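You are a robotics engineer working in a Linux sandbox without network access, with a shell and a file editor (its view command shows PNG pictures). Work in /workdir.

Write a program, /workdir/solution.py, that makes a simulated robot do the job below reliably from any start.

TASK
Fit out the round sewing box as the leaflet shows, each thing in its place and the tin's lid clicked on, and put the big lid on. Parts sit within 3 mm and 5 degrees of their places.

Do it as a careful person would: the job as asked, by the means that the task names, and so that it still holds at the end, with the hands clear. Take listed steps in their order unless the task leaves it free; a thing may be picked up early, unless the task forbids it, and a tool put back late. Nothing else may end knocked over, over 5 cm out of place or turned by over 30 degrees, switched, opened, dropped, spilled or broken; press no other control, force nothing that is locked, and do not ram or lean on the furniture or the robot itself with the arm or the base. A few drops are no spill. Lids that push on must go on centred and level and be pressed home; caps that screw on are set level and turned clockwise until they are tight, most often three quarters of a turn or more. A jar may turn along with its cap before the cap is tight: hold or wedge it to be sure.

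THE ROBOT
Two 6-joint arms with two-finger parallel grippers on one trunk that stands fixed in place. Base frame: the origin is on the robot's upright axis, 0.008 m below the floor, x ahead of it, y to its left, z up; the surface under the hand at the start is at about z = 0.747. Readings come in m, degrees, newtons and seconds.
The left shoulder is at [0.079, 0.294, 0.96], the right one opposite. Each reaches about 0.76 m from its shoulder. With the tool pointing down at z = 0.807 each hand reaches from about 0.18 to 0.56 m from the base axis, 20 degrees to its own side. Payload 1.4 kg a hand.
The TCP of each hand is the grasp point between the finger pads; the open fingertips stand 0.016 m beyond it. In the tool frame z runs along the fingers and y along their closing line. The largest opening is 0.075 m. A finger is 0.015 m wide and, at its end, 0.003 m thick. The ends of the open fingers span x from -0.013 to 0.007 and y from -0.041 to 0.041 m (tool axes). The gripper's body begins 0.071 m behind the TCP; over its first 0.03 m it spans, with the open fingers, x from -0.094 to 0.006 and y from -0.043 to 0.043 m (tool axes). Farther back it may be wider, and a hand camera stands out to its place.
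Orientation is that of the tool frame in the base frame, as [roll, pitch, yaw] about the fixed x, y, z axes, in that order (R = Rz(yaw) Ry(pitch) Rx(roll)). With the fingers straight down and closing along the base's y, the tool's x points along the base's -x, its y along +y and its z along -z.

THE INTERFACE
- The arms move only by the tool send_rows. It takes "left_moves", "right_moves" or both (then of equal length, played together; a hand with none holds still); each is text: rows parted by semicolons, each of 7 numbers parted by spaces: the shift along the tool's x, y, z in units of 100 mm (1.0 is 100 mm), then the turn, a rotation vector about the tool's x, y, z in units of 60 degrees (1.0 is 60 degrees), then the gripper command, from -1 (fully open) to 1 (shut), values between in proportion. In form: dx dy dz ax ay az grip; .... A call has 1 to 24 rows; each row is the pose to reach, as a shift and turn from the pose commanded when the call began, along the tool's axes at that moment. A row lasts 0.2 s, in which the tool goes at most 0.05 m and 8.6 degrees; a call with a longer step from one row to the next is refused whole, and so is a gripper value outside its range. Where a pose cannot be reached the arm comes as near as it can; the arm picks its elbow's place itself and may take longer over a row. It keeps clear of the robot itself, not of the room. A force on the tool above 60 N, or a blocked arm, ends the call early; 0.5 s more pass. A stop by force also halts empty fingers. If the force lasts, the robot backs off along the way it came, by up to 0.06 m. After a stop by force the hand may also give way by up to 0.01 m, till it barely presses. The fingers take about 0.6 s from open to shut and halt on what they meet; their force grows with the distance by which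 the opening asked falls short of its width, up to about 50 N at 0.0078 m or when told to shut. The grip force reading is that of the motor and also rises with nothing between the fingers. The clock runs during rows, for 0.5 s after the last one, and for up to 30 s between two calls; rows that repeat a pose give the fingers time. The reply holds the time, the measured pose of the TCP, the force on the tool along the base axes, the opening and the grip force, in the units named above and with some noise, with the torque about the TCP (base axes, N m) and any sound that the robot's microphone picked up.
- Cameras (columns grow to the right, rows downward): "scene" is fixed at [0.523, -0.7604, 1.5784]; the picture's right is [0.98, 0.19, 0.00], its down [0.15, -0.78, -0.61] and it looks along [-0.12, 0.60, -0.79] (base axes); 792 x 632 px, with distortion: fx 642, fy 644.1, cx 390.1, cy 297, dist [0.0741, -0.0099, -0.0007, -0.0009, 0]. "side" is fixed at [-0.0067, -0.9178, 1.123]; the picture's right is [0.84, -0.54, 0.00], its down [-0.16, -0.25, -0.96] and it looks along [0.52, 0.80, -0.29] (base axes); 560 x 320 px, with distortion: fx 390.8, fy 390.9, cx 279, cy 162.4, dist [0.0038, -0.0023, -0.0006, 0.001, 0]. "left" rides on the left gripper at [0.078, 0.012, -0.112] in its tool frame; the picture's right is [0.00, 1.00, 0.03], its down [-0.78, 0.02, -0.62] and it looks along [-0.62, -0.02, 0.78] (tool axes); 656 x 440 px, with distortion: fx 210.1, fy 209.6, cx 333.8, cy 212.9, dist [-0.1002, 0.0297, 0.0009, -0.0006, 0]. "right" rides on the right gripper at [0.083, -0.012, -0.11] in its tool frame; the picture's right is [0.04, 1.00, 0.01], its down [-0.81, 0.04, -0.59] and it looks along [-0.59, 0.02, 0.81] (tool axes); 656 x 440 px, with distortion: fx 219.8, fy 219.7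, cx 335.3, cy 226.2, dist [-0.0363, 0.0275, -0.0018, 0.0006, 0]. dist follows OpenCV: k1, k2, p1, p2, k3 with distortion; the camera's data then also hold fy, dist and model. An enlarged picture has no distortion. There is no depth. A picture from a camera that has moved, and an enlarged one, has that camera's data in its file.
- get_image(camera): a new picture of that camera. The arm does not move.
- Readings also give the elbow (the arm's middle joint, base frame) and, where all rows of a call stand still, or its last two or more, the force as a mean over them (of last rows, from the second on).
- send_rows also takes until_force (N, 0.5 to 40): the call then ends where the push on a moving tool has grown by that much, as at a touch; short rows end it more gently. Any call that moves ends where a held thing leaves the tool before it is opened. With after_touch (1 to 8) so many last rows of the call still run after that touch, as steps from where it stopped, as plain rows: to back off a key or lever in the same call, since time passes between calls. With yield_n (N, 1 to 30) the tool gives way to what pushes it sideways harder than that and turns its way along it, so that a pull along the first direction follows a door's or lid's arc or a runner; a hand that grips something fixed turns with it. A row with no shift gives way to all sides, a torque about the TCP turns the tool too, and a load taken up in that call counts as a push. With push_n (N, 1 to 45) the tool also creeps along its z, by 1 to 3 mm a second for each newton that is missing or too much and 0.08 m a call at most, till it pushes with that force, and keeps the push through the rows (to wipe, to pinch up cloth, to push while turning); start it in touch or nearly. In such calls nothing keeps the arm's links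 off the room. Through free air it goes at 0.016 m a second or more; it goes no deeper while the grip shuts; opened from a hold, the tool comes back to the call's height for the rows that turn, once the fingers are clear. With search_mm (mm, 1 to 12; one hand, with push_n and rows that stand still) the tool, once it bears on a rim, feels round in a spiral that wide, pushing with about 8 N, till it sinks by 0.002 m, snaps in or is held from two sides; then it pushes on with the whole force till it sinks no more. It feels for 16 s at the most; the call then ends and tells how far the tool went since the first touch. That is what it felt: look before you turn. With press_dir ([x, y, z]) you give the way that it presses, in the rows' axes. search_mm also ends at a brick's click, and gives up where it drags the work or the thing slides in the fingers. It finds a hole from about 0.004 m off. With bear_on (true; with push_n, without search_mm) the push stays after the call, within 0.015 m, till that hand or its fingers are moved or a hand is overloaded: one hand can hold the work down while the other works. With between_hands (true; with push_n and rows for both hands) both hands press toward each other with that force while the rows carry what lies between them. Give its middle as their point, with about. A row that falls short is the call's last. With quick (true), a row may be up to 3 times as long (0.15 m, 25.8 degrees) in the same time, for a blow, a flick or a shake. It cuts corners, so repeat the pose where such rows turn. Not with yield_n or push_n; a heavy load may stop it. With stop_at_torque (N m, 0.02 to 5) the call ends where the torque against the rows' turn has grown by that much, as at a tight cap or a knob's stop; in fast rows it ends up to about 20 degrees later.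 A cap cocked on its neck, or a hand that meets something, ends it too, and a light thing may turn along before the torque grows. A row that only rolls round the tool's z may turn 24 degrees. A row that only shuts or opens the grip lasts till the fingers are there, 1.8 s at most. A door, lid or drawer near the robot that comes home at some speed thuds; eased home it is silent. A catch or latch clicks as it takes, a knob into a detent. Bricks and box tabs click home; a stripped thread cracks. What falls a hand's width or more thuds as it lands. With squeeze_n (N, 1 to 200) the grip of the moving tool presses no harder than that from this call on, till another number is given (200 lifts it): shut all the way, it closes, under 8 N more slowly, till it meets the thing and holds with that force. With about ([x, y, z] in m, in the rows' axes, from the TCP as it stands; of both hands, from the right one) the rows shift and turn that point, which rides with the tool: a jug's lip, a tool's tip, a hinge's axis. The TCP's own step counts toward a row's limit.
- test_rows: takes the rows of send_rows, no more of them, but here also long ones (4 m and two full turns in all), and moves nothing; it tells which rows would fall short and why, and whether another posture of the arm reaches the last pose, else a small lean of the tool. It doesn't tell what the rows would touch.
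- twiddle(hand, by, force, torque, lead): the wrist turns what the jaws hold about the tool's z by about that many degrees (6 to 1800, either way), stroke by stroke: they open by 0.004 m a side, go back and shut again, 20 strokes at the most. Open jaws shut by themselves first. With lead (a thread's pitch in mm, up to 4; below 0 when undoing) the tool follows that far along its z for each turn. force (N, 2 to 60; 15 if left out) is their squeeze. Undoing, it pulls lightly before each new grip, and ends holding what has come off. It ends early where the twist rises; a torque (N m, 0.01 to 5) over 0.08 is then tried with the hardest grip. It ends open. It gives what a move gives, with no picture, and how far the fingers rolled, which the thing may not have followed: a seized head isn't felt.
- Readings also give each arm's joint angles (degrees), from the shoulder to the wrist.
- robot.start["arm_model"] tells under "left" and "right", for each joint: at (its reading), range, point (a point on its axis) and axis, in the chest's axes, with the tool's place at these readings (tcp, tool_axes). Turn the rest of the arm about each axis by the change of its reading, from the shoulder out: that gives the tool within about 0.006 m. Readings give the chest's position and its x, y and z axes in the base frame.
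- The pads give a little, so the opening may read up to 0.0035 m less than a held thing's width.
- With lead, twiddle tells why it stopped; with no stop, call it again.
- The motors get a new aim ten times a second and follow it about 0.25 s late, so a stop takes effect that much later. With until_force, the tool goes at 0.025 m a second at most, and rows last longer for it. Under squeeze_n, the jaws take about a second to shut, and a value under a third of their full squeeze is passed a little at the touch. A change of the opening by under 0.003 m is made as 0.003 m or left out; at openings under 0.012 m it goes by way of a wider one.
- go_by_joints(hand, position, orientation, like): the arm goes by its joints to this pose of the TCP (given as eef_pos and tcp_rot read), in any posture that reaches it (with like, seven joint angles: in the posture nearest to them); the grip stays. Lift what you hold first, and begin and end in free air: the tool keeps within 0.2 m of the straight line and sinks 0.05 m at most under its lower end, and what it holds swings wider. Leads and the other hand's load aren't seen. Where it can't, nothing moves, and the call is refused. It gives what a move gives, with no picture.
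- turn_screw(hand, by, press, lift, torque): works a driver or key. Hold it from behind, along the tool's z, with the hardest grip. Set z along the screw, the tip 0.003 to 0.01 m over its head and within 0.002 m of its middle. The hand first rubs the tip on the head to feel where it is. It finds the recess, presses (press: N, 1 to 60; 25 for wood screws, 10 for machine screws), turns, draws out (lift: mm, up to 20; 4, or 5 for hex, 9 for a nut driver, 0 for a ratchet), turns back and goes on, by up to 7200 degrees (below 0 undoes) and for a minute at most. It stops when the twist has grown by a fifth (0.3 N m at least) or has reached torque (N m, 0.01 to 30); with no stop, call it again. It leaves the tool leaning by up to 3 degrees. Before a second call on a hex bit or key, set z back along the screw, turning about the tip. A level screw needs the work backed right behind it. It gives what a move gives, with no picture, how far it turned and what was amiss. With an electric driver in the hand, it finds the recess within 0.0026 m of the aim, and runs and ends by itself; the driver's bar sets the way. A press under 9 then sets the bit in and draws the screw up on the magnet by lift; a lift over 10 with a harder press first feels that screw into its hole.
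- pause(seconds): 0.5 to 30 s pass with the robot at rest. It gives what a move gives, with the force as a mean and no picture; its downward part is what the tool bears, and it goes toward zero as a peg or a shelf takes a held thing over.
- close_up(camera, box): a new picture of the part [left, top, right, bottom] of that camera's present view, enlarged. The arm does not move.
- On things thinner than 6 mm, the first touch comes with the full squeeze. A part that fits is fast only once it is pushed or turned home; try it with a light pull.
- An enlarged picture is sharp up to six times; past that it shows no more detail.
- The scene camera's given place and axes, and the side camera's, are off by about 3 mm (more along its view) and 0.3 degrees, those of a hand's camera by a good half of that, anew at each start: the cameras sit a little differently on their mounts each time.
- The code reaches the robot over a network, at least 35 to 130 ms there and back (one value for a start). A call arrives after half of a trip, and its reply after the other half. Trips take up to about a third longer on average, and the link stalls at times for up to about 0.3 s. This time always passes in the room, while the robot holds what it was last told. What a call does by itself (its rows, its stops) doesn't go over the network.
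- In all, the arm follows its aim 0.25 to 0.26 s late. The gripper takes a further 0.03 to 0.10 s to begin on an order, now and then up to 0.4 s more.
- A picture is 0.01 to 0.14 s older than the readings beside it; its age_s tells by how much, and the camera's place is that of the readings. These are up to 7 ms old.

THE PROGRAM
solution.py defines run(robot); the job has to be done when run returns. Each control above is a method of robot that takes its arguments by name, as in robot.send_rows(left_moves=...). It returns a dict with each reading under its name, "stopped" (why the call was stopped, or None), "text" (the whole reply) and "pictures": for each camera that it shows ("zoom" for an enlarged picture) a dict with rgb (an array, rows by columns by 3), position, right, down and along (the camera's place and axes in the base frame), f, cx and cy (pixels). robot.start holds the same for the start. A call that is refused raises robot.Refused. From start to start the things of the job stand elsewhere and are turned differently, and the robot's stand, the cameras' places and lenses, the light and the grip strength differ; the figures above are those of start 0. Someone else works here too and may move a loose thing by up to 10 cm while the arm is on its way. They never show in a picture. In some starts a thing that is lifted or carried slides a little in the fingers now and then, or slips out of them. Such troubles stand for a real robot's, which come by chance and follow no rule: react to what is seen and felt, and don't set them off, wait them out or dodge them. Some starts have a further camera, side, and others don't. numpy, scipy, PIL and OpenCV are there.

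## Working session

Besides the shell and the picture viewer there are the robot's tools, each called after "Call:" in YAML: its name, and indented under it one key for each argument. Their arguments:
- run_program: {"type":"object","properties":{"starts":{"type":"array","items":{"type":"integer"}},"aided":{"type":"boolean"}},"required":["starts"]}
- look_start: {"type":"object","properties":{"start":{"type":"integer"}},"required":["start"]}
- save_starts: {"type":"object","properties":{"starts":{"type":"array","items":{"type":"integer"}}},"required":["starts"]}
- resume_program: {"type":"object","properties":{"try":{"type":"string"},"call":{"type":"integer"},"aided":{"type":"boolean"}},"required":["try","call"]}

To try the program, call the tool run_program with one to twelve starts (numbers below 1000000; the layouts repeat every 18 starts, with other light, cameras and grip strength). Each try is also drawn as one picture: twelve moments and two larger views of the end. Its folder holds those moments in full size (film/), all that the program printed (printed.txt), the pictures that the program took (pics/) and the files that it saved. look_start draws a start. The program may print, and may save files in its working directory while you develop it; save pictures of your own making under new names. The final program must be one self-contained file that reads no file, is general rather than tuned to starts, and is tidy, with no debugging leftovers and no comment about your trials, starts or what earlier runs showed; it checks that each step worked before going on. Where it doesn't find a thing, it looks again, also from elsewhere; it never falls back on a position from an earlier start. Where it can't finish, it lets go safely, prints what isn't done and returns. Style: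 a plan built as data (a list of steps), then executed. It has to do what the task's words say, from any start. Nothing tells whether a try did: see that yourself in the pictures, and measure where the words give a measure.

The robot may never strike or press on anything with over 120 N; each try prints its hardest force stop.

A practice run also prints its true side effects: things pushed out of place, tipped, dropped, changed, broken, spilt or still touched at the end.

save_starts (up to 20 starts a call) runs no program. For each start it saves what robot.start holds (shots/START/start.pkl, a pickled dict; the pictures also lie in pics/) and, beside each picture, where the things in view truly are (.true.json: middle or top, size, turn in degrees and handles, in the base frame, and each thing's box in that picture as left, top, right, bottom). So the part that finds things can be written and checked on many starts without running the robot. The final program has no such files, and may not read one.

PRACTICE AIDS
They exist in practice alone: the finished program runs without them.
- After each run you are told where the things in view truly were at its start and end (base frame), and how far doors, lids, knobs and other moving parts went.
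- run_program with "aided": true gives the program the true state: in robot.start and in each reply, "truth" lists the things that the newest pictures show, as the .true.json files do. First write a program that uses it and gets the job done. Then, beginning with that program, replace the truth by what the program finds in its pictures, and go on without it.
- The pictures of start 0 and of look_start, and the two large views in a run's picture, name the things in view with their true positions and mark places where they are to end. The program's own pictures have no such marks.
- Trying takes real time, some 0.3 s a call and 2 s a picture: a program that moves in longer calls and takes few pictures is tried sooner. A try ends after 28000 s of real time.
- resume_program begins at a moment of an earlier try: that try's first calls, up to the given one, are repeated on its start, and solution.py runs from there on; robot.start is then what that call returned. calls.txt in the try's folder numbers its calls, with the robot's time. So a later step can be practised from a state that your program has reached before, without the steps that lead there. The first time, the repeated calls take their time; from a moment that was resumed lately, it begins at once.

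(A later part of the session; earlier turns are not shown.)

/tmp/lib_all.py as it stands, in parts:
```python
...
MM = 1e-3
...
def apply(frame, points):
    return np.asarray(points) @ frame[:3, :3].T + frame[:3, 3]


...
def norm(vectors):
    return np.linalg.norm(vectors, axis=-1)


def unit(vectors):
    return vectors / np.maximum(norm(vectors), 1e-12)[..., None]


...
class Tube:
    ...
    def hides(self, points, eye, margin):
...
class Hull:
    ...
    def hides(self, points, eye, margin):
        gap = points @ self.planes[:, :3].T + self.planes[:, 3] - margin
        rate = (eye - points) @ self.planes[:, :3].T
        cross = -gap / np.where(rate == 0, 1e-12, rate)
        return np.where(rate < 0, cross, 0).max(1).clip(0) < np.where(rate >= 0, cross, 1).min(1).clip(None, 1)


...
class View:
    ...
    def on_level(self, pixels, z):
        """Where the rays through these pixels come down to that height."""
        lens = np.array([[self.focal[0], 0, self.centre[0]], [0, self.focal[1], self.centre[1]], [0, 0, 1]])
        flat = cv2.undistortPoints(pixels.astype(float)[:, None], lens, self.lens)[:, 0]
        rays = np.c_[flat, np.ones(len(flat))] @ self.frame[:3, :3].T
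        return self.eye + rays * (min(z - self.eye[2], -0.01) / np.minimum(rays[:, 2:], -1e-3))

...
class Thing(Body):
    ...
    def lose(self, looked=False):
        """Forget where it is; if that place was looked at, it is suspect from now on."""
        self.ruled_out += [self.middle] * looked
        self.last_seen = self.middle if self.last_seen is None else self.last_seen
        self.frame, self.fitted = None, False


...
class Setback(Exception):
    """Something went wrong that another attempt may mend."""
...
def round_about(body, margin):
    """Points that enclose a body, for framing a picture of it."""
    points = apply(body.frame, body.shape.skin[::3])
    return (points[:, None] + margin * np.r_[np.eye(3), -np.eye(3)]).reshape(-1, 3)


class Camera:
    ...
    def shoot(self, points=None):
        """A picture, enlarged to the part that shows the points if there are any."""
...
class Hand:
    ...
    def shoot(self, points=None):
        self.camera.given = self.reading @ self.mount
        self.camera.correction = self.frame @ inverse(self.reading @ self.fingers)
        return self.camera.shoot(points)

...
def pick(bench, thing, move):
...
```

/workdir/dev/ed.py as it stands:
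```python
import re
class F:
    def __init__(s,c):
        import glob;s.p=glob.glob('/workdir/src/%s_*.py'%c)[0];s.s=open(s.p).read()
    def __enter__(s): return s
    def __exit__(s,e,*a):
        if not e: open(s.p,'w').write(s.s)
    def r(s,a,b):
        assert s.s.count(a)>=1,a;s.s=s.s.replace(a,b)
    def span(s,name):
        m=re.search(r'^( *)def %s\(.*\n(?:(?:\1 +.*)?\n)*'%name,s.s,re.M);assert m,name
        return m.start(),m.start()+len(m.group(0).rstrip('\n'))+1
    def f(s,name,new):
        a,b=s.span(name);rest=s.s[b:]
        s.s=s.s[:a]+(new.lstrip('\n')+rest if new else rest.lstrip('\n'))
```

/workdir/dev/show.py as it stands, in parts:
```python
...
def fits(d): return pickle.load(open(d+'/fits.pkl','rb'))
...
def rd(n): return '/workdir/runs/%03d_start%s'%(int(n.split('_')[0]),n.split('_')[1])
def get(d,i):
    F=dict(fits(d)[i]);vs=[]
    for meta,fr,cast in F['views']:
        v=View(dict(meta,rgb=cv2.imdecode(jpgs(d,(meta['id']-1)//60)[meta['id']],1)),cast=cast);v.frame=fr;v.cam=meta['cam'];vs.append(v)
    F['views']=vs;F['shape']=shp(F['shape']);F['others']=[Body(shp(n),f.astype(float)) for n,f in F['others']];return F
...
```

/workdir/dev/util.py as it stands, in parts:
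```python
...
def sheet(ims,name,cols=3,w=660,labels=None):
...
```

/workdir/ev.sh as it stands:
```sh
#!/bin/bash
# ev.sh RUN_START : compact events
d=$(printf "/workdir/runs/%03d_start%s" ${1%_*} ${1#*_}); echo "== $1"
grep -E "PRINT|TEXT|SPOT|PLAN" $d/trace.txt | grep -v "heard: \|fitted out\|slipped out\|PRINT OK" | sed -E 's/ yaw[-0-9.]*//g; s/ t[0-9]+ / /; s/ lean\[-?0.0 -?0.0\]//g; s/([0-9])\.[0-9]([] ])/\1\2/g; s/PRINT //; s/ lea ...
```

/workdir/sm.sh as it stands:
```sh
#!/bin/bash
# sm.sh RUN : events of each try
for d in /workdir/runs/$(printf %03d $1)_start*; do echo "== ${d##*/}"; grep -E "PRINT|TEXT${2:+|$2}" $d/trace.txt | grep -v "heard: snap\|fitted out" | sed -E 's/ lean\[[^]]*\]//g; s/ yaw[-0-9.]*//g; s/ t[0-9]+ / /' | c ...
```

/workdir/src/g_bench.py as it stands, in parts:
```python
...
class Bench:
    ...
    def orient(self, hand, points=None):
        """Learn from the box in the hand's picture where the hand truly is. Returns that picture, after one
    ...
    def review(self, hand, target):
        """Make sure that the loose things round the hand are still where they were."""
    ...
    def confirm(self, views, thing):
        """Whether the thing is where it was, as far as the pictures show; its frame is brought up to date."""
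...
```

Call:
run_program:
  starts: [114,118,119,120,121,122,123,124,125]
  aided: true

```text
start 114: the program ran to its end; ended at 649 s after 459 calls; force stops 0; side effects: none; picture: runs/016_start114/film.png
truly, at the start (base frame, m): cream divider middle [0.495, 0.333, 0.775], turned 2.0 degrees; teal divider middle [0.491, 0.394, 0.775], turned 1.0 degrees; red cotton reel middle [0.388, 0.293, 0.775], turned -147.0 degrees; orange cotton reel middle [0.404, 0.181, 0.775], turned -61.0 degrees; yellow cotton reel middle [0.526, 0.304, 0.775], turned -43.0 degrees; purple cotton reel middle [0.423, 0.265, 0.775], turned 170.0 degrees; blue cotton reel middle [0.445, 0.228, 0.775], turned -139.0 degrees; green cotton reel middle [0.494, 0.186, 0.775], turned -98.0 degrees; thimble middle [0.366, 0.194, 0.768], turned -91.0 degrees; thimble middle [0.544, 0.145, 0.768], turned -23.0 degrees; pincushion middle [0.591, 0.283, 0.775], turned -122.0 degrees; button tin middle [0.583, 0.213, 0.771], turned -170.0 degrees; sewing box lid middle [0.55, -0.28, 0.777], turned -174.0 degrees; button tin lid middle [0.633, 0.117, 0.762], turned -164.0 degrees; round sewing box middle [0.481, -0.012, 0.783], turned -88.0 degrees; sewing project board middle [0.506, -0.012, 0.757], turned -88.0 degrees
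truly, at the end (base frame, m): cream divider middle [0.481, -0.012, 0.781], turned -88.0 degrees; teal divider middle [0.481, -0.011, 0.781], turned 2.0 degrees; red cotton reel middle [0.501, 0.057, 0.781], turned -135.0 degrees; orange cotton reel middle [0.529, 0.04, 0.781], turned -73.0 degrees; yellow cotton reel middle [0.548, 0.013, 0.781], turned -109.0 degrees; purple cotton reel middle [0.549, -0.031, 0.781], turned 122.0 degrees; blue cotton reel middle [0.533, -0.06, 0.781], turned -117.0 degrees; green cotton reel middle [0.505, -0.079, 0.781], turned -72.0 degrees; thimble middle [0.366, 0.194, 0.768], turned -91.0 degrees; thimble middle [0.544, 0.145, 0.768], turned -23.0 degrees; pincushion middle [0.591, 0.283, 0.775], turned -122.0 degrees; button tin middle [0.583, 0.213, 0.771], turned -170.0 degrees; sewing box lid middle [0.55, -0.28, 0.777], turned -174.0 degrees; button tin lid middle [0.633, 0.117, 0.762], turned -164.0 degrees
yellow reel onto its peg: the yellow reel isn't where it was
yellow reel onto its peg: no longer where it was: thimble
yellow reel onto its peg: no longer where it was: thimble
Stopped: neither hand can take the thimble to its place
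Not done: thimble 1 onto its stub; thimble 2 onto its stub; pincushion into its ring; tin into its ring; tin's lid onto the tin; tin's lid clicked on; big lid onto the box
calls 459 pics 251 sim 649 real 1211 cpu 432

start 118: the program ran to its end; ended at 693 s after 667 calls; force stops 0; side effects: none; picture: runs/016_start118/film.png
truly, at the start (base frame, m): cream divider middle [0.414, 0.2, 0.773], turned -1.0 degrees; teal divider middle [0.413, 0.263, 0.773], turned -1.0 degrees; red cotton reel middle [0.376, 0.085, 0.773], turned -125.0 degrees; orange cotton reel middle [0.42, 0.116, 0.773], turned -32.0 degrees; yellow cotton reel middle [0.424, 0.022, 0.773], turned 161.0 degrees; green cotton reel middle [0.338, 0.026, 0.773], turned 100.0 degrees; blue cotton reel middle [0.307, 0.13, 0.773], turned -153.0 degrees; purple cotton reel middle [0.346, 0.154, 0.773], turned -22.0 degrees; thimble middle [0.459, 0.06, 0.766], turned 4.0 degrees; thimble middle [0.458, 0.03, 0.766], turned -17.0 degrees; pincushion middle [0.493, 0.162, 0.773], turned -80.0 degrees; button tin middle [0.529, 0.076, 0.769], turned -101.0 degrees; sewing box lid middle [0.432, -0.403, 0.775], turned -146.0 degrees; button tin lid middle [0.546, -0.005, 0.76], turned -124.0 degrees; round sewing box middle [0.381, -0.127, 0.781], turned -91.0 degrees; sewing project board middle [0.406, -0.127, 0.755], turned -91.0 degrees
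truly, at the end (base frame, m): cream divider middle [0.381, -0.127, 0.779], turned -91.0 degrees; teal divider middle [0.381, -0.127, 0.779], turned -1.0 degrees; red cotton reel middle [0.404, -0.061, 0.779], turned -176.0 degrees; orange cotton reel middle [0.432, -0.078, 0.779], turned -33.0 degrees; yellow cotton reel middle [0.45, -0.107, 0.779], turned -161.0 degrees; green cotton reel middle [0.448, -0.15, 0.779], turned 139.0 degrees; blue cotton reel middle [0.431, -0.178, 0.779], turned -175.0 degrees; purple cotton reel middle [0.403, -0.195, 0.779], turned -82.0 degrees; thimble middle [0.365, -0.05, 0.772], turned -49.0 degrees; thimble middle [0.305, -0.108, 0.772], turned -98.0 degrees; pincushion middle [0.343, -0.088, 0.779], turned -131.0 degrees; button tin middle [0.338, -0.17, 0.775], turned -142.0 degrees; sewing box lid middle [0.381, -0.127, 0.815], turned -98.0 degrees; button tin lid middle [0.338, -0.17, 0.786], turned -155.0 degrees
The box is fitted out and closed.
calls 667 pics 333 sim 693 real 1126 cpu 86

start 119: the program ran to its end; ended at 735 s after 739 calls; force stops 0; side effects: none; picture: runs/016_start119/film.png
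truly, at the start (base frame, m): cream divider middle [0.38, 0.366, 0.775], turned 21.0 degrees; teal divider middle [0.376, 0.317, 0.775], turned -175.0 degrees; red cotton reel middle [0.411, 0.12, 0.775], turned -5.0 degrees; orange cotton reel middle [0.435, 0.2, 0.775], turned -40.0 degrees; yellow cotton reel middle [0.394, 0.272, 0.775], turned -88.0 degrees; purple cotton reel middle [0.357, 0.253, 0.775], turned 133.0 degrees; blue cotton reel middle [0.252, 0.088, 0.775], turned -78.0 degrees; green cotton reel middle [0.304, 0.275, 0.775], turned 100.0 degrees; thimble middle [0.287, 0.182, 0.768], turned -177.0 degrees; thimble middle [0.369, 0.132, 0.768], turned 92.0 degrees; pincushion middle [0.455, 0.248, 0.775], turned -87.0 degrees; button tin middle [0.493, 0.194, 0.771], turned -90.0 degrees; sewing box lid middle [0.362, -0.34, 0.777], turned 145.0 degrees; button tin lid middle [0.509, 0.105, 0.763], turned 88.0 degrees; round sewing box middle [0.381, -0.029, 0.783], turned -85.0 degrees; sewing project board middle [0.406, -0.027, 0.757], turned -85.0 degrees
truly, at the end (base frame, m): cream divider middle [0.381, -0.03, 0.781], turned -85.0 degrees; teal divider middle [0.381, -0.03, 0.781], turned -175.0 degrees; red cotton reel middle [0.398, 0.039, 0.781], turned 20.0 degrees; orange cotton reel middle [0.427, 0.025, 0.781], turned -55.0 degrees; yellow cotton reel middle [0.447, -0.002, 0.781], turned -175.0 degrees; purple cotton reel middle [0.451, -0.045, 0.781], turned 58.0 degrees; blue cotton reel middle [0.436, -0.075, 0.781], turned -97.0 degrees; green cotton reel middle [0.409, -0.095, 0.781], turned 146.0 degrees; thimble middle [0.304, -0.019, 0.774], turned 131.0 degrees; pincushion middle [0.34, 0.004, 0.781], turned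 -122.0 degrees; button tin middle [0.344, -0.075, 0.777], turned -124.0 degrees; sewing box lid middle [0.382, -0.03, 0.817], turned -171.0 degrees; button tin lid middle [0.344, -0.075, 0.789], turned 53.0 degrees
The box is fitted out and closed.
calls 739 pics 365 sim 735 real 1274 cpu 92

start 120: the program ran to its end; ended at 751 s after 719 calls; force stops 0; side effects: none; picture: runs/016_start120/film.png
truly, at the start (base frame, m): cream divider middle [0.429, 0.229, 0.768], turned 180.0 degrees; teal divider middle [0.436, 0.199, 0.768], turned 180.0 degrees; red cotton reel middle [0.365, 0.025, 0.768], turned -30.0 degrees; orange cotton reel middle [0.308, -0.001, 0.768], turned 12.0 degrees; yellow cotton reel middle [0.312, 0.04, 0.768], turned 33.0 degrees; purple cotton reel middle [0.424, 0.154, 0.768], turned 75.0 degrees; blue cotton reel middle [0.315, 0.12, 0.768], turned 99.0 degrees; green cotton reel middle [0.354, 0.097, 0.768], turned -54.0 degrees; thimble middle [0.412, 0.0, 0.761], turned -116.0 degrees; thimble middle [0.551, -0.129, 0.761], turned -138.0 degrees; pincushion middle [0.527, 0.106, 0.768], turned 38.0 degrees; button tin middle [0.512, 0.026, 0.764], turned 119.0 degrees; sewing box lid middle [0.311, -0.428, 0.77], turned -30.0 degrees; button tin lid middle [0.528, -0.036, 0.756], turned 177.0 degrees; round sewing box middle [0.403, -0.161, 0.776], turned -90.0 degrees; sewing project board middle [0.428, -0.161, 0.75], turned -90.0 degrees
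truly, at the end (base frame, m): cream divider middle [0.404, -0.16, 0.774], turned 90.0 degrees; teal divider middle [0.404, -0.16, 0.774], turned 180.0 degrees; red cotton reel middle [0.426, -0.092, 0.774], turned -79.0 degrees; orange cotton reel middle [0.454, -0.111, 0.774], turned -68.0 degrees; yellow cotton reel middle [0.472, -0.139, 0.774], turned 72.0 degrees; purple cotton reel middle [0.471, -0.182, 0.774], turned 94.0 degrees; blue cotton reel middle [0.454, -0.211, 0.774], turned 78.0 degrees; green cotton reel middle [0.426, -0.228, 0.774], turned -106.0 degrees; thimble middle [0.386, -0.083, 0.767], turned -117.0 degrees; thimble middle [0.327, -0.14, 0.767], turned -79.0 degrees; pincushion middle [0.367, -0.122, 0.774], turned 7.0 degrees; button tin middle [0.362, -0.202, 0.77], turned 21.0 degrees; sewing box lid middle [0.404, -0.159, 0.81], turned 19.0 degrees; button tin lid middle [0.362, -0.202, 0.782], turned 166.0 degrees
cream divider into its guides: the cream divider slipped out of the fingers
The box is fitted out and closed.
calls 719 pics 358 sim 750 real 1220 cpu 92

start 121: the program ran to its end; ended at 732 s after 733 calls; force stops 0; side effects: none; picture: runs/016_start121/film.png
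truly, at the start (base frame, m): cream divider middle [0.535, 0.383, 0.775], turned -174.0 degrees; teal divider middle [0.54, 0.339, 0.775], turned -174.0 degrees; red cotton reel middle [0.525, 0.208, 0.775], turned 144.0 degrees; orange cotton reel middle [0.432, 0.246, 0.775], turned 38.0 degrees; yellow cotton reel middle [0.557, 0.26, 0.775], turned 31.0 degrees; green cotton reel middle [0.494, 0.284, 0.775], turned -3.0 degrees; blue cotton reel middle [0.423, 0.133, 0.775], turned 37.0 degrees; purple cotton reel middle [0.474, 0.116, 0.775], turned 132.0 degrees; thimble middle [0.424, 0.209, 0.768], turned 156.0 degrees; thimble middle [0.548, 0.161, 0.768], turned 20.0 degrees; pincushion middle [0.603, 0.256, 0.775], turned -21.0 degrees; button tin middle [0.592, 0.196, 0.771], turned 24.0 degrees; sewing box lid middle [0.637, -0.291, 0.777], turned 7.0 degrees; button tin lid middle [0.669, 0.098, 0.762], turned 177.0 degrees; round sewing box middle [0.554, -0.007, 0.783], turned -84.0 degrees; sewing project board middle [0.578, -0.004, 0.757], turned -84.0 degrees
truly, at the end (base frame, m): cream divider middle [0.556, -0.008, 0.781], turned 97.0 degrees; teal divider middle [0.556, -0.008, 0.781], turned -173.0 degrees; red cotton reel middle [0.57, 0.062, 0.781], turned 152.0 degrees; orange cotton reel middle [0.6, 0.047, 0.781], turned 23.0 degrees; yellow cotton reel middle [0.62, 0.021, 0.781], turned -18.0 degrees; green cotton reel middle [0.626, -0.022, 0.781], turned -5.0 degrees; blue cotton reel middle [0.612, -0.052, 0.781], turned 29.0 degrees; purple cotton reel middle [0.586, -0.073, 0.781], turned 99.0 degrees; thimble middle [0.529, 0.066, 0.774], turned -167.0 degrees; thimble middle [0.477, 0.0, 0.774], turned -69.0 degrees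; pincushion middle [0.514, 0.024, 0.781], turned -44.0 degrees; button tin middle [0.52, -0.056, 0.777], turned -10.0 degrees; sewing box lid middle [0.556, -0.009, 0.817], turned 33.0 degrees; button tin lid middle [0.52, -0.056, 0.789], turned -175.0 degrees
The box is fitted out and closed.
calls 733 pics 377 sim 732 real 1183 cpu 106

start 122: the program ran to its end; ended at 682 s after 692 calls; force stops 0; side effects: none; picture: runs/016_start122/film.png
truly, at the start (base frame, m): cream divider middle [0.472, 0.256, 0.762], turned -2.0 degrees; teal divider middle [0.473, 0.301, 0.762], turned -2.0 degrees; red cotton reel middle [0.462, 0.2, 0.762], turned 78.0 degrees; orange cotton reel middle [0.518, 0.057, 0.762], turned -28.0 degrees; yellow cotton reel middle [0.576, -0.064, 0.762], turned -88.0 degrees; green cotton reel middle [0.404, 0.095, 0.762], turned 139.0 degrees; blue cotton reel middle [0.354, 0.208, 0.762], turned -120.0 degrees; purple cotton reel middle [0.39, 0.232, 0.762], turned -75.0 degrees; thimble middle [0.45, 0.059, 0.755], turned 137.0 degrees; thimble middle [0.517, 0.103, 0.755], turned 17.0 degrees; pincushion middle [0.551, 0.179, 0.762], turned -10.0 degrees; button tin middle [0.56, 0.117, 0.758], turned 43.0 degrees; sewing box lid middle [0.43, -0.38, 0.764], turned -94.0 degrees; button tin lid middle [0.573, 0.01, 0.749], turned -18.0 degrees; round sewing box middle [0.436, -0.088, 0.77], turned -92.0 degrees; sewing project board middle [0.461, -0.089, 0.744], turned -92.0 degrees
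truly, at the end (base frame, m): cream divider middle [0.438, -0.09, 0.768], turned -92.0 degrees; teal divider middle [0.437, -0.09, 0.768], turned -2.0 degrees; red cotton reel middle [0.462, -0.023, 0.768], turned 86.0 degrees; orange cotton reel middle [0.49, -0.041, 0.768], turned -21.0 degrees; yellow cotton reel middle [0.507, -0.07, 0.768], turned -9.0 degrees; green cotton reel middle [0.505, -0.113, 0.768], turned 167.0 degrees; blue cotton reel middle [0.488, -0.141, 0.768], turned -151.0 degrees; purple cotton reel middle [0.459, -0.158, 0.768], turned -137.0 degrees; thimble middle [0.423, -0.012, 0.761], turned 164.0 degrees; thimble middle [0.362, -0.07, 0.761], turned -75.0 degrees; pincushion middle [0.402, -0.051, 0.768], turned -21.0 degrees; button tin middle [0.394, -0.132, 0.764], turned 11.0 degrees; sewing box lid middle [0.438, -0.09, 0.804], turned -56.0 degrees; button tin lid middle [0.394, -0.132, 0.775], turned -10.0 degrees
red reel onto its peg: no longer where it was: orange reel
The box is fitted out and closed.
calls 692 pics 351 sim 682 real 1166 cpu 93

start 123: the program ran to its end; ended at 715 s after 718 calls; force stops 0; side effects: none; picture: runs/016_start123/film.png
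truly, at the start (base frame, m): cream divider middle [0.507, 0.259, 0.763], turned 180.0 degrees; teal divider middle [0.506, 0.214, 0.763], turned 180.0 degrees; red cotton reel middle [0.395, 0.153, 0.763], turned -17.0 degrees; orange cotton reel middle [0.493, 0.17, 0.763], turned 55.0 degrees; yellow cotton reel middle [0.549, 0.063, 0.763], turned 14.0 degrees; purple cotton reel middle [0.624, -0.136, 0.763], turned 111.0 degrees; blue cotton reel middle [0.451, 0.168, 0.763], turned -19.0 degrees; green cotton reel middle [0.515, 0.045, 0.763], turned 8.0 degrees; thimble middle [0.409, 0.057, 0.756], turned -49.0 degrees; thimble middle [0.448, -0.276, 0.756], turned 144.0 degrees; pincushion middle [0.566, 0.17, 0.763], turned 97.0 degrees; button tin middle [0.598, 0.081, 0.759], turned -129.0 degrees; sewing box lid middle [0.514, -0.403, 0.765], turned -45.0 degrees; button tin lid middle [0.626, 0.005, 0.75], turned 104.0 degrees; round sewing box middle [0.479, -0.131, 0.771], turned -90.0 degrees; sewing project board middle [0.504, -0.131, 0.745], turned -90.0 degrees
truly, at the end (base frame, m): cream divider middle [0.481, -0.135, 0.769], turned 90.0 degrees; teal divider middle [0.482, -0.135, 0.769], turned -180.0 degrees; red cotton reel middle [0.503, -0.068, 0.769], turned -69.0 degrees; orange cotton reel middle [0.532, -0.085, 0.769], turned 44.0 degrees; yellow cotton reel middle [0.549, -0.113, 0.769], turned 54.0 degrees; purple cotton reel middle [0.549, -0.157, 0.769], turned 179.0 degrees; blue cotton reel middle [0.532, -0.185, 0.769], turned -40.0 degrees; green cotton reel middle [0.504, -0.203, 0.769], turned -33.0 degrees; thimble middle [0.404, -0.116, 0.762], turned -146.0 degrees; pincushion middle [0.444, -0.097, 0.769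], turned 97.0 degrees; button tin middle [0.44, -0.178, 0.765], turned -179.0 degrees; sewing box lid middle [0.481, -0.135, 0.805], turned -15.0 degrees; button tin lid middle [0.44, -0.178, 0.776], turned 84.0 degrees
The box is fitted out and closed.
calls 718 pics 370 sim 715 real 1202 cpu 98

start 124: the program ran to its end; ended at 713 s after 687 calls; force stops 0; side effects: none; picture: runs/016_start124/film.png
truly, at the start (base frame, m): cream divider middle [0.43, 0.194, 0.773], turned 177.0 degrees; teal divider middle [0.458, 0.255, 0.773], turned 174.0 degrees; red cotton reel middle [0.336, 0.135, 0.773], turned 124.0 degrees; orange cotton reel middle [0.448, 0.019, 0.773], turned -143.0 degrees; yellow cotton reel middle [0.439, 0.069, 0.773], turned -137.0 degrees; green cotton reel middle [0.316, 0.059, 0.773], turned 36.0 degrees; blue cotton reel middle [0.497, 0.148, 0.773], turned -11.0 degrees; purple cotton reel middle [0.432, 0.143, 0.773], turned 121.0 degrees; thimble middle [0.398, 0.063, 0.766], turned -20.0 degrees; thimble middle [0.369, 0.053, 0.766], turned 131.0 degrees; pincushion middle [0.55, 0.144, 0.773], turned -127.0 degrees; button tin middle [0.562, 0.072, 0.769], turned -72.0 degrees; sewing box lid middle [0.305, -0.382, 0.775], turned -138.0 degrees; button tin lid middle [0.558, -0.047, 0.761], turned -45.0 degrees; round sewing box middle [0.389, -0.129, 0.781], turned -96.0 degrees; sewing project board middle [0.414, -0.132, 0.755], turned -96.0 degrees
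truly, at the end (base frame, m): cream divider middle [0.391, -0.129, 0.779], turned 84.0 degrees; teal divider middle [0.391, -0.129, 0.779], turned 174.0 degrees; red cotton reel middle [0.42, -0.064, 0.779], turned 58.0 degrees; orange cotton reel middle [0.446, -0.085, 0.779], turned -139.0 degrees; yellow cotton reel middle [0.46, -0.114, 0.779], turned -94.0 degrees; green cotton reel middle [0.455, -0.157, 0.779], turned 60.0 degrees; blue cotton reel middle [0.435, -0.184, 0.779], turned -38.0 degrees; purple cotton reel middle [0.405, -0.197, 0.779], turned 65.0 degrees; thimble middle [0.316, -0.102, 0.772], turned -96.0 degrees; thimble middle [0.381, -0.05, 0.772], turned 105.0 degrees; pincushion middle [0.357, -0.087, 0.779], turned -163.0 degrees; button tin middle [0.344, -0.167, 0.775], turned -108.0 degrees; sewing box lid middle [0.391, -0.127, 0.815], turned -95.0 degrees; button tin lid middle [0.344, -0.167, 0.787], turned -52.0 degrees
The box is fitted out and closed.
calls 687 pics 349 sim 712 real 1190 cpu 87

start 125: the program ran to its end; ended at 675 s after 685 calls; force stops 0; side effects: none; picture: runs/016_start125/film.png
truly, at the start (base frame, m): cream divider middle [0.484, 0.357, 0.766], turned 5.0 degrees; teal divider middle [0.48, 0.402, 0.766], turned -159.0 degrees; red cotton reel middle [0.515, 0.302, 0.766], turned -43.0 degrees; orange cotton reel middle [0.43, 0.17, 0.766], turned -169.0 degrees; yellow cotton reel middle [0.367, 0.31, 0.766], turned 35.0 degrees; purple cotton reel middle [0.382, 0.134, 0.766], turned 103.0 degrees; blue cotton reel middle [0.354, 0.229, 0.766], turned 180.0 degrees; green cotton reel middle [0.468, 0.299, 0.766], turned -146.0 degrees; thimble middle [0.499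, 0.247, 0.759], turned -98.0 degrees; thimble middle [0.523, 0.197, 0.759], turned 162.0 degrees; pincushion middle [0.564, 0.287, 0.766], turned 167.0 degrees; button tin middle [0.6, 0.225, 0.762], turned -142.0 degrees; sewing box lid middle [0.507, -0.259, 0.768], turned 11.0 degrees; button tin lid middle [0.601, 0.124, 0.753], turned -97.0 degrees; round sewing box middle [0.488, 0.012, 0.774], turned -85.0 degrees; sewing project board middle [0.513, 0.014, 0.748], turned -85.0 degrees
truly, at the end (base frame, m): cream divider middle [0.489, 0.011, 0.772], turned -85.0 degrees; teal divider middle [0.489, 0.011, 0.772], turned -175.0 degrees; red cotton reel middle [0.505, 0.081, 0.772], turned -37.0 degrees; orange cotton reel middle [0.535, 0.066, 0.772], turned -174.0 degrees; yellow cotton reel middle [0.554, 0.039, 0.772], turned -29.0 degrees; purple cotton reel middle [0.558, -0.004, 0.772], turned 112.0 degrees; blue cotton reel middle [0.543, -0.033, 0.772], turned 154.0 degrees; green cotton reel middle [0.517, -0.054, 0.772], turned -139.0 degrees; thimble middle [0.411, 0.023, 0.765], turned 70.0 degrees; pincushion middle [0.448, 0.046, 0.772], turned 132.0 degrees; button tin middle [0.451, -0.035, 0.768], turned -178.0 degrees; sewing box lid middle [0.488, 0.011, 0.808], turned 35.0 degrees; button tin lid middle [0.451, -0.035, 0.779], turned -80.0 degrees
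The box is fitted out and closed.
calls 685 pics 350 sim 675 real 1135 cpu 89
```

```bash
cd /workdir && rm -rf runs/*/pics; ./ev.sh 16_114 150; grep -n "thimble" runs/016_start114/trace.txt | grep -E "review|PRINT|ORDER" | sed -E 's/ yaw[-0-9.]*//; s/ lean\[0.0 0.0\]//' | cut -c1-130 | head -50; grep "spot thimble" runs/016_start114/trace.txt | head -24 | sort -k6 -r | head -8 | cut -c1-110
```

```text
== 16_114
c160 PLAN red reel left cost 0 tilt 14 from [-86 309 0] to [21 67 6] 20
c200 PLAN orange reel left cost 0 tilt 20 from [-72 195 -0] to [50 50 6] 20
c237 PLAN yellow reel left cost 1 tilt 27 from [55 314 -0] to [67 21 6] 20
c247 SPOT yellow reel 1 0.4s [3 346 -0] TRUE[3 347 0] tilt 0
c247 PLAN yellow reel left cost 1 tilt 27 from [3 346 -0] to [67 21 6] 20
c255 SPOT thimble 1 10.8s [68 155 -0] TRUE[68 155 0] tilt 0
c255 PLAN yellow reel left cost 1 tilt 27 from [1 347 -0] to [67 21 6] 20
c263 SPOT thimble 1 10.8s None
c293 SPOT thimble 1 19.0s [298 209 16] [18 53] TRUE[68 155 0] tilt 0
c293 PLAN yellow reel left cost 1 tilt 27 from [1 347 0] to [67 21 6] 20
c340 PLAN purple reel left cost 2 tilt 34 from [-50 278 -0] to [67 -21 6] 20
c376 PLAN blue reel left cost 2 tilt 42 from [-28 240 0] to [50 -50 6] 20
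c419 PLAN green reel left cost 2 tilt 34 from [19 196 -0] to [21 -67 6] 20
c456 Stopped: neither hand can take the thimble to its place
c456 Not done: thimble 1 onto its stub; thimble 2 onto its stub; pincushion into its ring; tin into its ring; 
160:c31 t63 ORDER ['red reel', 'orange reel', 'yellow reel', 'purple reel', 'blue reel', 'green reel'] [('big lid', '[60.7 -266.7 
176:c35 t68 F163 review thimble 0.75/68 [67.3 156.5 -0.5] d[-0.9 0.7 -0.2] TRUE[68 155 0] tilt 0
177:c35 t68 F164 review thimble 0.70/35 [-110.0 210.1 -0.1] d[-1.7 -0.4 0.1] TRUE[-108 210 0] tilt 0
178:c35 t68 F165 review thimble 0.68/50 [-110.5 210.1 -0.5] d[-2.2 -0.5 -0.3] TRUE[-108 210 0] tilt 0
243:c92 t120 F204 review thimble 0.00/0 [-110.7 210.0 -0.5] d[0.0 0.0 0.0] TRUE[-109 209 0] tilt 0
244:c92 t120 F205 review thimble 0.73/44 [-110.7 209.9 -0.4] d[0.0 -0.1 0.1] TRUE[-109 209 0] tilt 0
245:c92 t120 F206 review thimble 0.00/0 [-110.7 210.0 -0.5] d[0.0 0.0 0.0] TRUE[-109 209 0] tilt 0
343:c165 t183 F270 review thimble 0.00/0 [67.3 156.2 -0.5] d[0.0 0.0 0.0] TRUE[68 155 0] tilt 0
344:c165 t183 F271 review thimble 0.00/0 [67.3 156.2 -0.5] d[0.0 0.0 0.0] TRUE[68 155 0] tilt 0
345:c165 t183 F272 review thimble 0.80/97 [68.2 155.3 -0.7] d[1.0 -0.9 -0.2] TRUE[68 155 0] tilt 0
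346:c165 t183 F273 review thimble 0.00/0 [-110.4 209.8 -0.5] d[0.0 0.0 0.0] TRUE[-108 210 0] tilt 0
347:c165 t183 F274 review thimble 0.63/94 [-109.8 210.5 -1.1] d[0.7 0.7 -0.6] TRUE[-108 210 0] tilt 0
399:c204 t215 F307 review thimble 0.00/0 [68.2 155.3 -0.7] d[0.0 0.0 0.0] TRUE[68 155 0] tilt 0
400:c204 t215 F308 review thimble 0.63/94 [68.2 155.0 -1.3] d[-0.1 -0.3 -0.6] TRUE[68 155 0] tilt 0
401:c204 t215 F309 review thimble 0.87/92 [-109.3 210.3 0.2] d[0.5 -0.1 1.3] TRUE[-108 210 0] tilt 0
450:c241 t248 F338 review thimble 0.00/0 [68.3 154.6 -1.3] d[0.0 0.0 0.0] TRUE[68 155 0] tilt 0
451:c241 t248 F339 review thimble 0.73/73 [67.8 155.0 -1.7] d[-0.6 0.3 -0.3] TRUE[68 155 0] tilt 0
452:c241 t248 F340 review thimble 0.00/0 [-109.0 210.4 0.2] d[0.0 0.0 0.0] TRUE[-108 210 0] tilt 0
453:c241 t248 F341 review thimble 0.00/0 [-109.0 210.4 0.2] d[0.0 0.0 0.0] TRUE[-108 210 0] tilt 0
454:c241 t248 F342 review thimble 0.80/27 [-107.9 210.7 0.1] d[1.1 0.4 -0.1] TRUE[-108 210 0] tilt 0
479:c251 t262 F360 review thimble 0.00/0 [67.8 155.0 -1.7] d[0.0 0.0 0.0] TRUE[68 155 0] tilt 0
480:c251 t262 F361 review thimble 0.89/43 [67.6 155.3 -1.9] d[-0.2 0.4 -0.3] TRUE[68 155 0] tilt 0
481:c251 t262 F362 review thimble 0.28/95 [76.8 154.9 -1.5] d[9.0 0.2 0.1] TRUE[68 155 0] tilt 0
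482:c251 t262 F363 review thimble 0.00/0 [-109.0 210.4 0.2] d[0.0 0.0 0.0] TRUE[-108 210 0] tilt 0
483:c251 t262 F364 review thimble 0.00/0 [-109.0 210.4 0.2] d[0.0 0.0 0.0] TRUE[-108 210 0] tilt 0
484:c251 t262 F365 review thimble 0.65/90 [-107.9 210.5 -0.0] d[1.0 0.2 -0.2] TRUE[-108 210 0] tilt 0
485:c251 t262 PRINT yellow reel onto its peg: no longer where it was: thimble
543:c259 t284 F418 review thimble 0.00/0 [68.4 155.2 -0.3] d[0.0 0.0 0.0] TRUE[68 155 0] tilt 0
544:c259 t284 F419 review thimble 0.92/43 [66.6 156.4 -1.2] d[-1.9 1.1 -0.8] TRUE[68 155 0] tilt 0
545:c259 t284 F420 review thimble 0.21/97 [73.3 152.6 -0.1] d[4.9 -2.5 0.3] TRUE[68 155 0] tilt 0
546:c259 t284 F421 review thimble 0.00/0 [-107.9 210.5 -0.0] d[0.0 0.0 0.0] TRUE[-108 210 0] tilt 0
547:c259 t284 F422 review thimble 0.00/0 [-107.9 210.5 -0.0] d[0.0 0.0 0.0] TRUE[-108 210 0] tilt 0
548:c259 t284 F423 review thimble 0.73/96 [-108.0 210.3 -0.3] d[-0.1 -0.2 -0.2] TRUE[-108 210 0] tilt 0
549:c259 t284 PRINT yellow reel onto its peg: no longer where it was: thimble
1329:c297 t498 F1184 review thimble 0.00/0 [-108.0 210.3 -0.3] d[0.0 0.0 0.0] TRUE[-108 210 0] tilt 0
1330:c297 t498 F1185 review thimble 0.00/0 [-108.0 210.3 -0.3] d[0.0 0.0 0.0] TRUE[-108 210 0] tilt 0
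1331:c297 t498 F1186 review thimble 0.72/96 [-108.1 210.2 -0.5] d[-0.1 -0.2 -0.2] TRUE[-108 210 0] tilt 0
1385:c344 t538 F1216 review thimble 0.81/16 [-108.8 209.6 -0.5] d[-0.7 -0.6 0.0] TRUE[-108 210 0] tilt 0
1386:c344 t538 F1217 review thimble 0.68/95 [-108.9 209.0 -1.1] d[-0.7 -1.2 -0.6] TRUE[-108 210 0] tilt 0
1427:c380 t572 F1239 review thimble 0.89/13 [-108.9 209.1 -1.1] d[-0.0 0.1 0.1] TRUE[-108 210 0] tilt 0
1428:c380 t572 F1240 review thimble 0.70/65 [-109.0 209.0 -1.4] d[-0.2 0.0 -0.3] TRUE[-108 210 0] tilt 0
1477:c423 t610 F1266 review thimble 0.00/0 [-108.7 208.8 -1.4] d[0.0 0.0 0.0] TRUE[-108 210 0] tilt 0
1478:c423 t610 F1267 review thimble 0.00/0 [-108.7 208.8 -1.4] d[0.0 0.0 0.0] TRUE[-108 210 0] tilt 0
1479:c423 t610 F1268 review thimble 0.74/97 [-107.9 209.2 -1.6] d[0.7 0.5 -0.2] TRUE[-108 210 0] tilt 0
1513:c456 t638 PRINT Stopped: neither hand can take the thimble to its place
1514:c456 t638 PRINT Not done: thimble 1 onto its stub; thimble 2 onto its stub; pincushion into its ring; tin into its ring; tin'
```

```bash
cd /workdir && cat dev/show.py; grep -E "^c26[0-9] " runs/016_start114/trace.txt | grep "spot.* thimble" | awk '{print $3,$4,$5,$6,$7,$8,$9,$10}' | head -8;  grep -E "^c2[6-9][0-9] " runs/016_start114/trace.txt | grep SPOT | cut -c1-90; ./py show.py 16_114 361 362 420 2x520
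```

```text
from bundle import *
import sys,functools
@functools.lru_cache(3)
def jpgs(d,k): return pickle.load(open(d+'/jpg%02d.pkl'%k,'rb'))
@functools.lru_cache(2)
def fits(d): return pickle.load(open(d+'/fits.pkl','rb'))
def shp(n):
    if isinstance(n,str): return globals()[n]
    return Shape(.044,n[1],[Tube(44,0,n[1]/MM)]) if n[0]=='link' else globals()[n[0]](n[1])
def rd(n): return '/workdir/runs/%03d_start%s'%(int(n.split('_')[0]),n.split('_')[1])
def get(d,i):
    F=dict(fits(d)[i]);vs=[]
    for meta,fr,cast in F['views']:
        v=View(dict(meta,rgb=cv2.imdecode(jpgs(d,(meta['id']-1)//60)[meta['id']],1)),cast=cast);v.frame=fr;v.cam=meta['cam'];vs.append(v)
    F['views']=vs;F['shape']=shp(F['shape']);F['others']=[Body(shp(n),f.astype(float)) for n,f in F['others']];return F
if __name__=='__main__':
    ims=[];lab=[];cols,w=3,600
    for a in sys.argv[1:]:
        if '_' in a: d=rd(a);continue
        if 'x' in a: cols,w=map(int,a.split('x'));continue
        F=get(d,int(a.rstrip('nab')))
        for k,v in enumerate(F['views']):
            if ('a' in a and k!=0) or ('b' in a and k!=1): continue
            im=(255*(v.rgb/255.)**.7).astype(np.uint8)
            ims.append(im if 'n' in a else draw(v,Body(F['shape'],F['frame']).outline(v.eye,F['others']),im));lab.append('%s %s %s %.2f'%(a,F['who'],F['name'],F['score']))
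    sheet(ims,'a',cols,w,lab)
c263 t290 SPOT thimble 1 10.8s None
c267 t290 SPOT thimble 4 61.2s None
c275 t290 SPOT thimble 8 166.3s None
c278 t368 SPOT thimble 1 18.3s None
c281 t388 SPOT thimble 1 20.1s None
c284 t411 SPOT thimble 1 18.9s None
c287 t432 SPOT thimble 1 16.5s None
c290 t452 SPOT thimble 1 21.1s None
c293 t475 SPOT thimble 1 19.0s [298.5 209.4 16.5] lean[18.8 53.0] yaw23.5 TRUE[68 155 0] t
```

View /workdir/v/a.png

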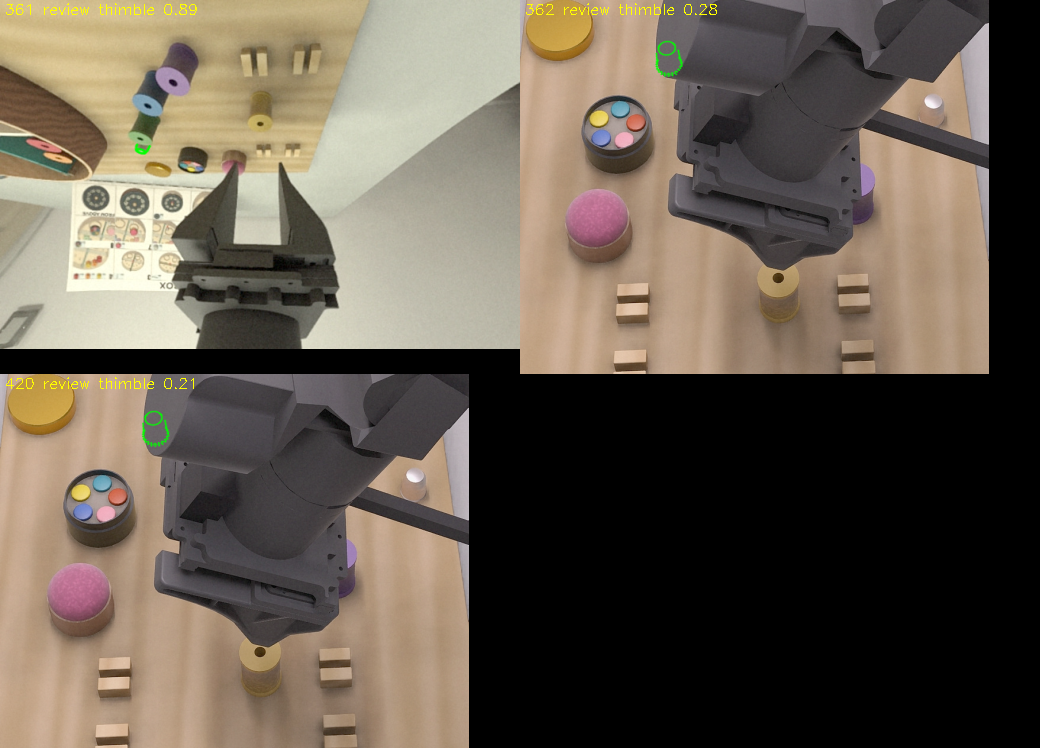

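```bash
cd /workdir && ./py - <<'E'
from show import *
ims=[]
d=rd('16_114');FF=fits(d)
ids=[i for i,f in enumerate(FF) if f['views'][0][0]['cam']=='scene' and f['who']=='review']
seen=set();pick=[]
for i in ids:
    k=FF[i]['views'][0][0]['id']
    if k not in seen: seen.add(k);pick.append(i)
for i in [362]+pick[:4]+pick[-1:]:
    F=get(d,i);v=F['views'][0];im=(255*(v.rgb/255.)**.7).astype(np.uint8).copy()
    g=np.mgrid[:v.size[1]:4,:v.size[0]:4].transpose(1,2,0)[...,::-1]
    P=v.on_level(g.reshape(-1,2),0.76)
    arms=[o for o,q in zip(F['others'],FF[i]['others']) if not isinstance(q[0],str)]
    h=np.any([b.hides(P,v.eye,0) for b in arms],0).reshape(g.shape[:2]).astype(np.uint8)
    cs,_=cv2.findContours(h,cv2.RETR_LIST,cv2.CHAIN_APPROX_NONE)
    cv2.drawContours(im,[c*4 for c in cs],-1,(0,255,0),2);ims.append(im)
sheet(ims,'a',3,400,['']*6)
E
```

```text
(no output)
```

View /workdir/v/a.png

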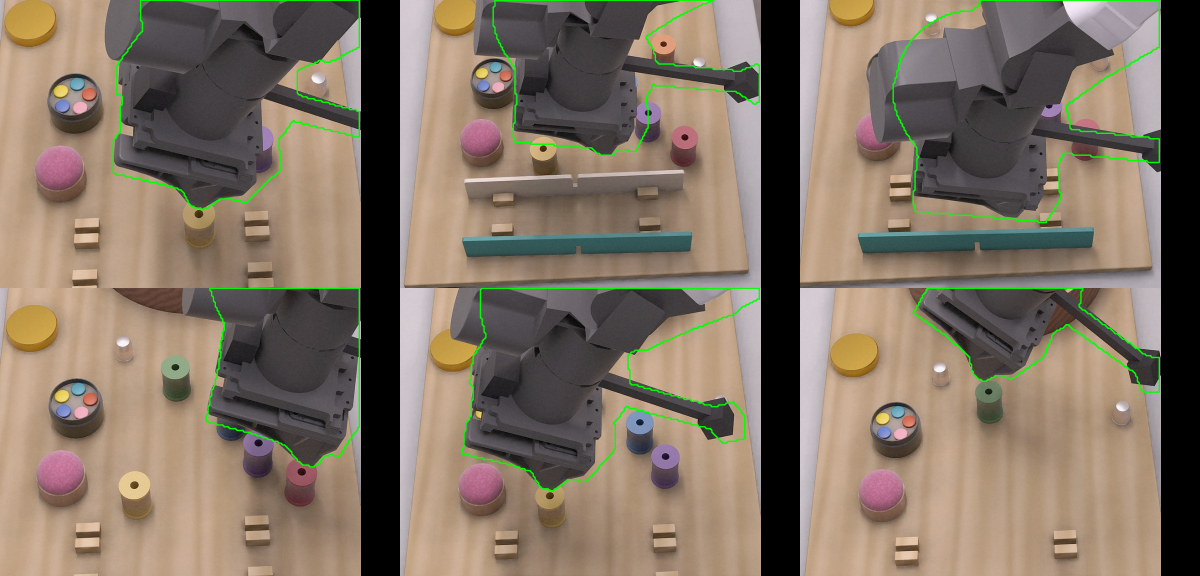

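```bash
cd /workdir && ./py - <<'E'
from ed import F
with F('f') as e:
    e.r('''        joints = [shoulder, elbow, crook, wrist, motor, apply(self.frame, [-0.044, 0, -0.13])]
''','''        motor = motor + 0.025 * unit(motor - wrist)
        joints = [shoulder, elbow, crook, wrist, motor, apply(self.frame, [-0.044, 0, -0.13])]
''')
with F('e') as e:
    e.r('''    def leeway(self, shift''','''    @property
    def stayed(self):
        """Whether it was missed once, and then found in the same place."""
        return self.last_seen is not None and norm(self.middle - self.last_seen) < 6 * MM

    def leeway(self, shift''')
    e.r('''if that place was looked at, it is''','''if that place was looked at closely, it is''')
with F('g') as e:
    e.f('review','''    def review(self, hand, target):
        """Make sure that the target and the loose things round the hand are still where they were."""
        near = [thing for thing in self.things if thing.frame is not None and thing is not hand.load
                and (thing is target or not (thing.fitted or thing.stayed))
                and norm(thing.middle - hand.frame[:3, 3]) < 0.24]
        views = self.orient(hand, round_about(target, 0.04))[0]
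        views.append(self.scene.shoot(np.vstack([round_about(thing, 0.03) for thing in (target, *near)])))
        changed = [thing.name for thing in near if not self.confirm(views, thing, thing is target)]
        if changed:
            raise Setback("no longer where it was: " + ", ".join(changed))
''')
    e.r('def confirm(self, views, thing):','def confirm(self, views, thing, close):')
    e.r('''        if shown:
            thing.lose(looked=True)''','''        if shown:
            thing.lose(looked=close)''')
with F('h') as e:
    e.r('''    if move.hand is None:
        raise Impasse''','''    if move.hand is None and thing.last_seen is not None and len(thing.ruled_out) < 2:
        thing.lose(looked=True)
        raise Setback(f"what looks like the {thing.name} can't be taken")
    if move.hand is None:
        raise Impasse''')
E
sed -n '/def review/,/def sight/p' src/g_bench.py | head -20; ./sm.sh 16 | grep -v "^==" | head -20;  grep -E "review orange|SPOT" runs/016_start122/trace.txt | sed -E 's/ yaw[-0-9.]*//; s/ lean\[0.0 0.0\]//' | cut -c1-130 | head -12
```

```text
    def review(self, hand, target):
        """Make sure that the target and the loose things round the hand are still where they were."""
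        near = [thing for thing in self.things if thing.frame is not None and thing is not hand.load
                and (thing is target or not (thing.fitted or thing.stayed))
                and norm(thing.middle - hand.frame[:3, 3]) < 0.24]
        views = self.orient(hand, round_about(target, 0.04))[0]
        views.append(self.scene.shoot(np.vstack([round_about(thing, 0.03) for thing in (target, *near)])))
        changed = [thing.name for thing in near if not self.confirm(views, thing, thing is target)]
        if changed:
            raise Setback("no longer where it was: " + ", ".join(changed))

    def confirm(self, views, thing, close):
        """Whether the thing is where it was, as far as the pictures show; its frame is brought up to date."""
        screens, shown = self.screens(thing), False
        for view in views:
            found = fit([view], thing, screens, thing.leeway(2.5, 1), thing.middle)
            if found.seen < 0.5 * len(thing.outline(view.eye)):
                continue
            if thing.last_seen is not None and found.score < 0.8 and view is not views[-1]:
                perched = self.perch(view, thing, thing.frame, screens)
c243 PRINT yellow reel onto its peg: the yellow reel isn't where it was
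c251 PRINT yellow reel onto its peg: no longer where it was: thimble
c259 PRINT yellow reel onto its peg: no longer where it was: thimble
c456 PRINT Stopped: neither hand can take the thimble to its place
c456 PRINT Not done: thimble 1 onto its stub; thimble 2 onto its stub; pincushion into its ring; tin into its ring; tin's lid onto the tin; tin's lid 
c43 TEXT ['stopped in row 6 (left hand): the held thing left the tool; the commanded pose is now the measured one'] {}
c44 PRINT cream divider into its guides: the cream divider slipped out of the fingers
c169 PRINT red reel onto its peg: no longer where it was: orange reel
c38 t68 F152 review orange reel 0.91/121 [78.2 146.1 -0.7] d[1.0 -1.3 -0.6] TRUE[78 147 0] tilt 0
c169 t184 F257 review orange reel 0.00/0 [77.0 147.6 -0.7] d[0.0 0.0 0.0] TRUE[17 188 0] tilt 0
c169 t184 F258 review orange reel 0.38/118 [76.8 143.8 -0.6] d[-0.3 -3.8 0.1] TRUE[17 188 0] tilt 0
c169 t184 F259 review orange reel 0.10/115 [76.2 149.0 -0.7] d[-0.8 1.4 0.0] TRUE[17 188 0] tilt 0
c173 t190 SPOT orange reel 1 0.3s [16.9 187.4 -0.1] TRUE[17 188 0] tilt 0
c177 t196 F281 review orange reel 0.94/33 [17.8 187.2 -0.0] d[0.9 -0.3 0.1] TRUE[17 188 0] tilt 0
c177 t196 F282 review orange reel 0.92/118 [17.9 186.3 -1.0] d[0.9 -1.1 -0.9] TRUE[17 188 0] tilt 0
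c215 t230 F314 review orange reel 0.92/117 [17.7 186.9 -0.7] d[-0.2 0.6 0.3] TRUE[17 188 0] tilt 0
```

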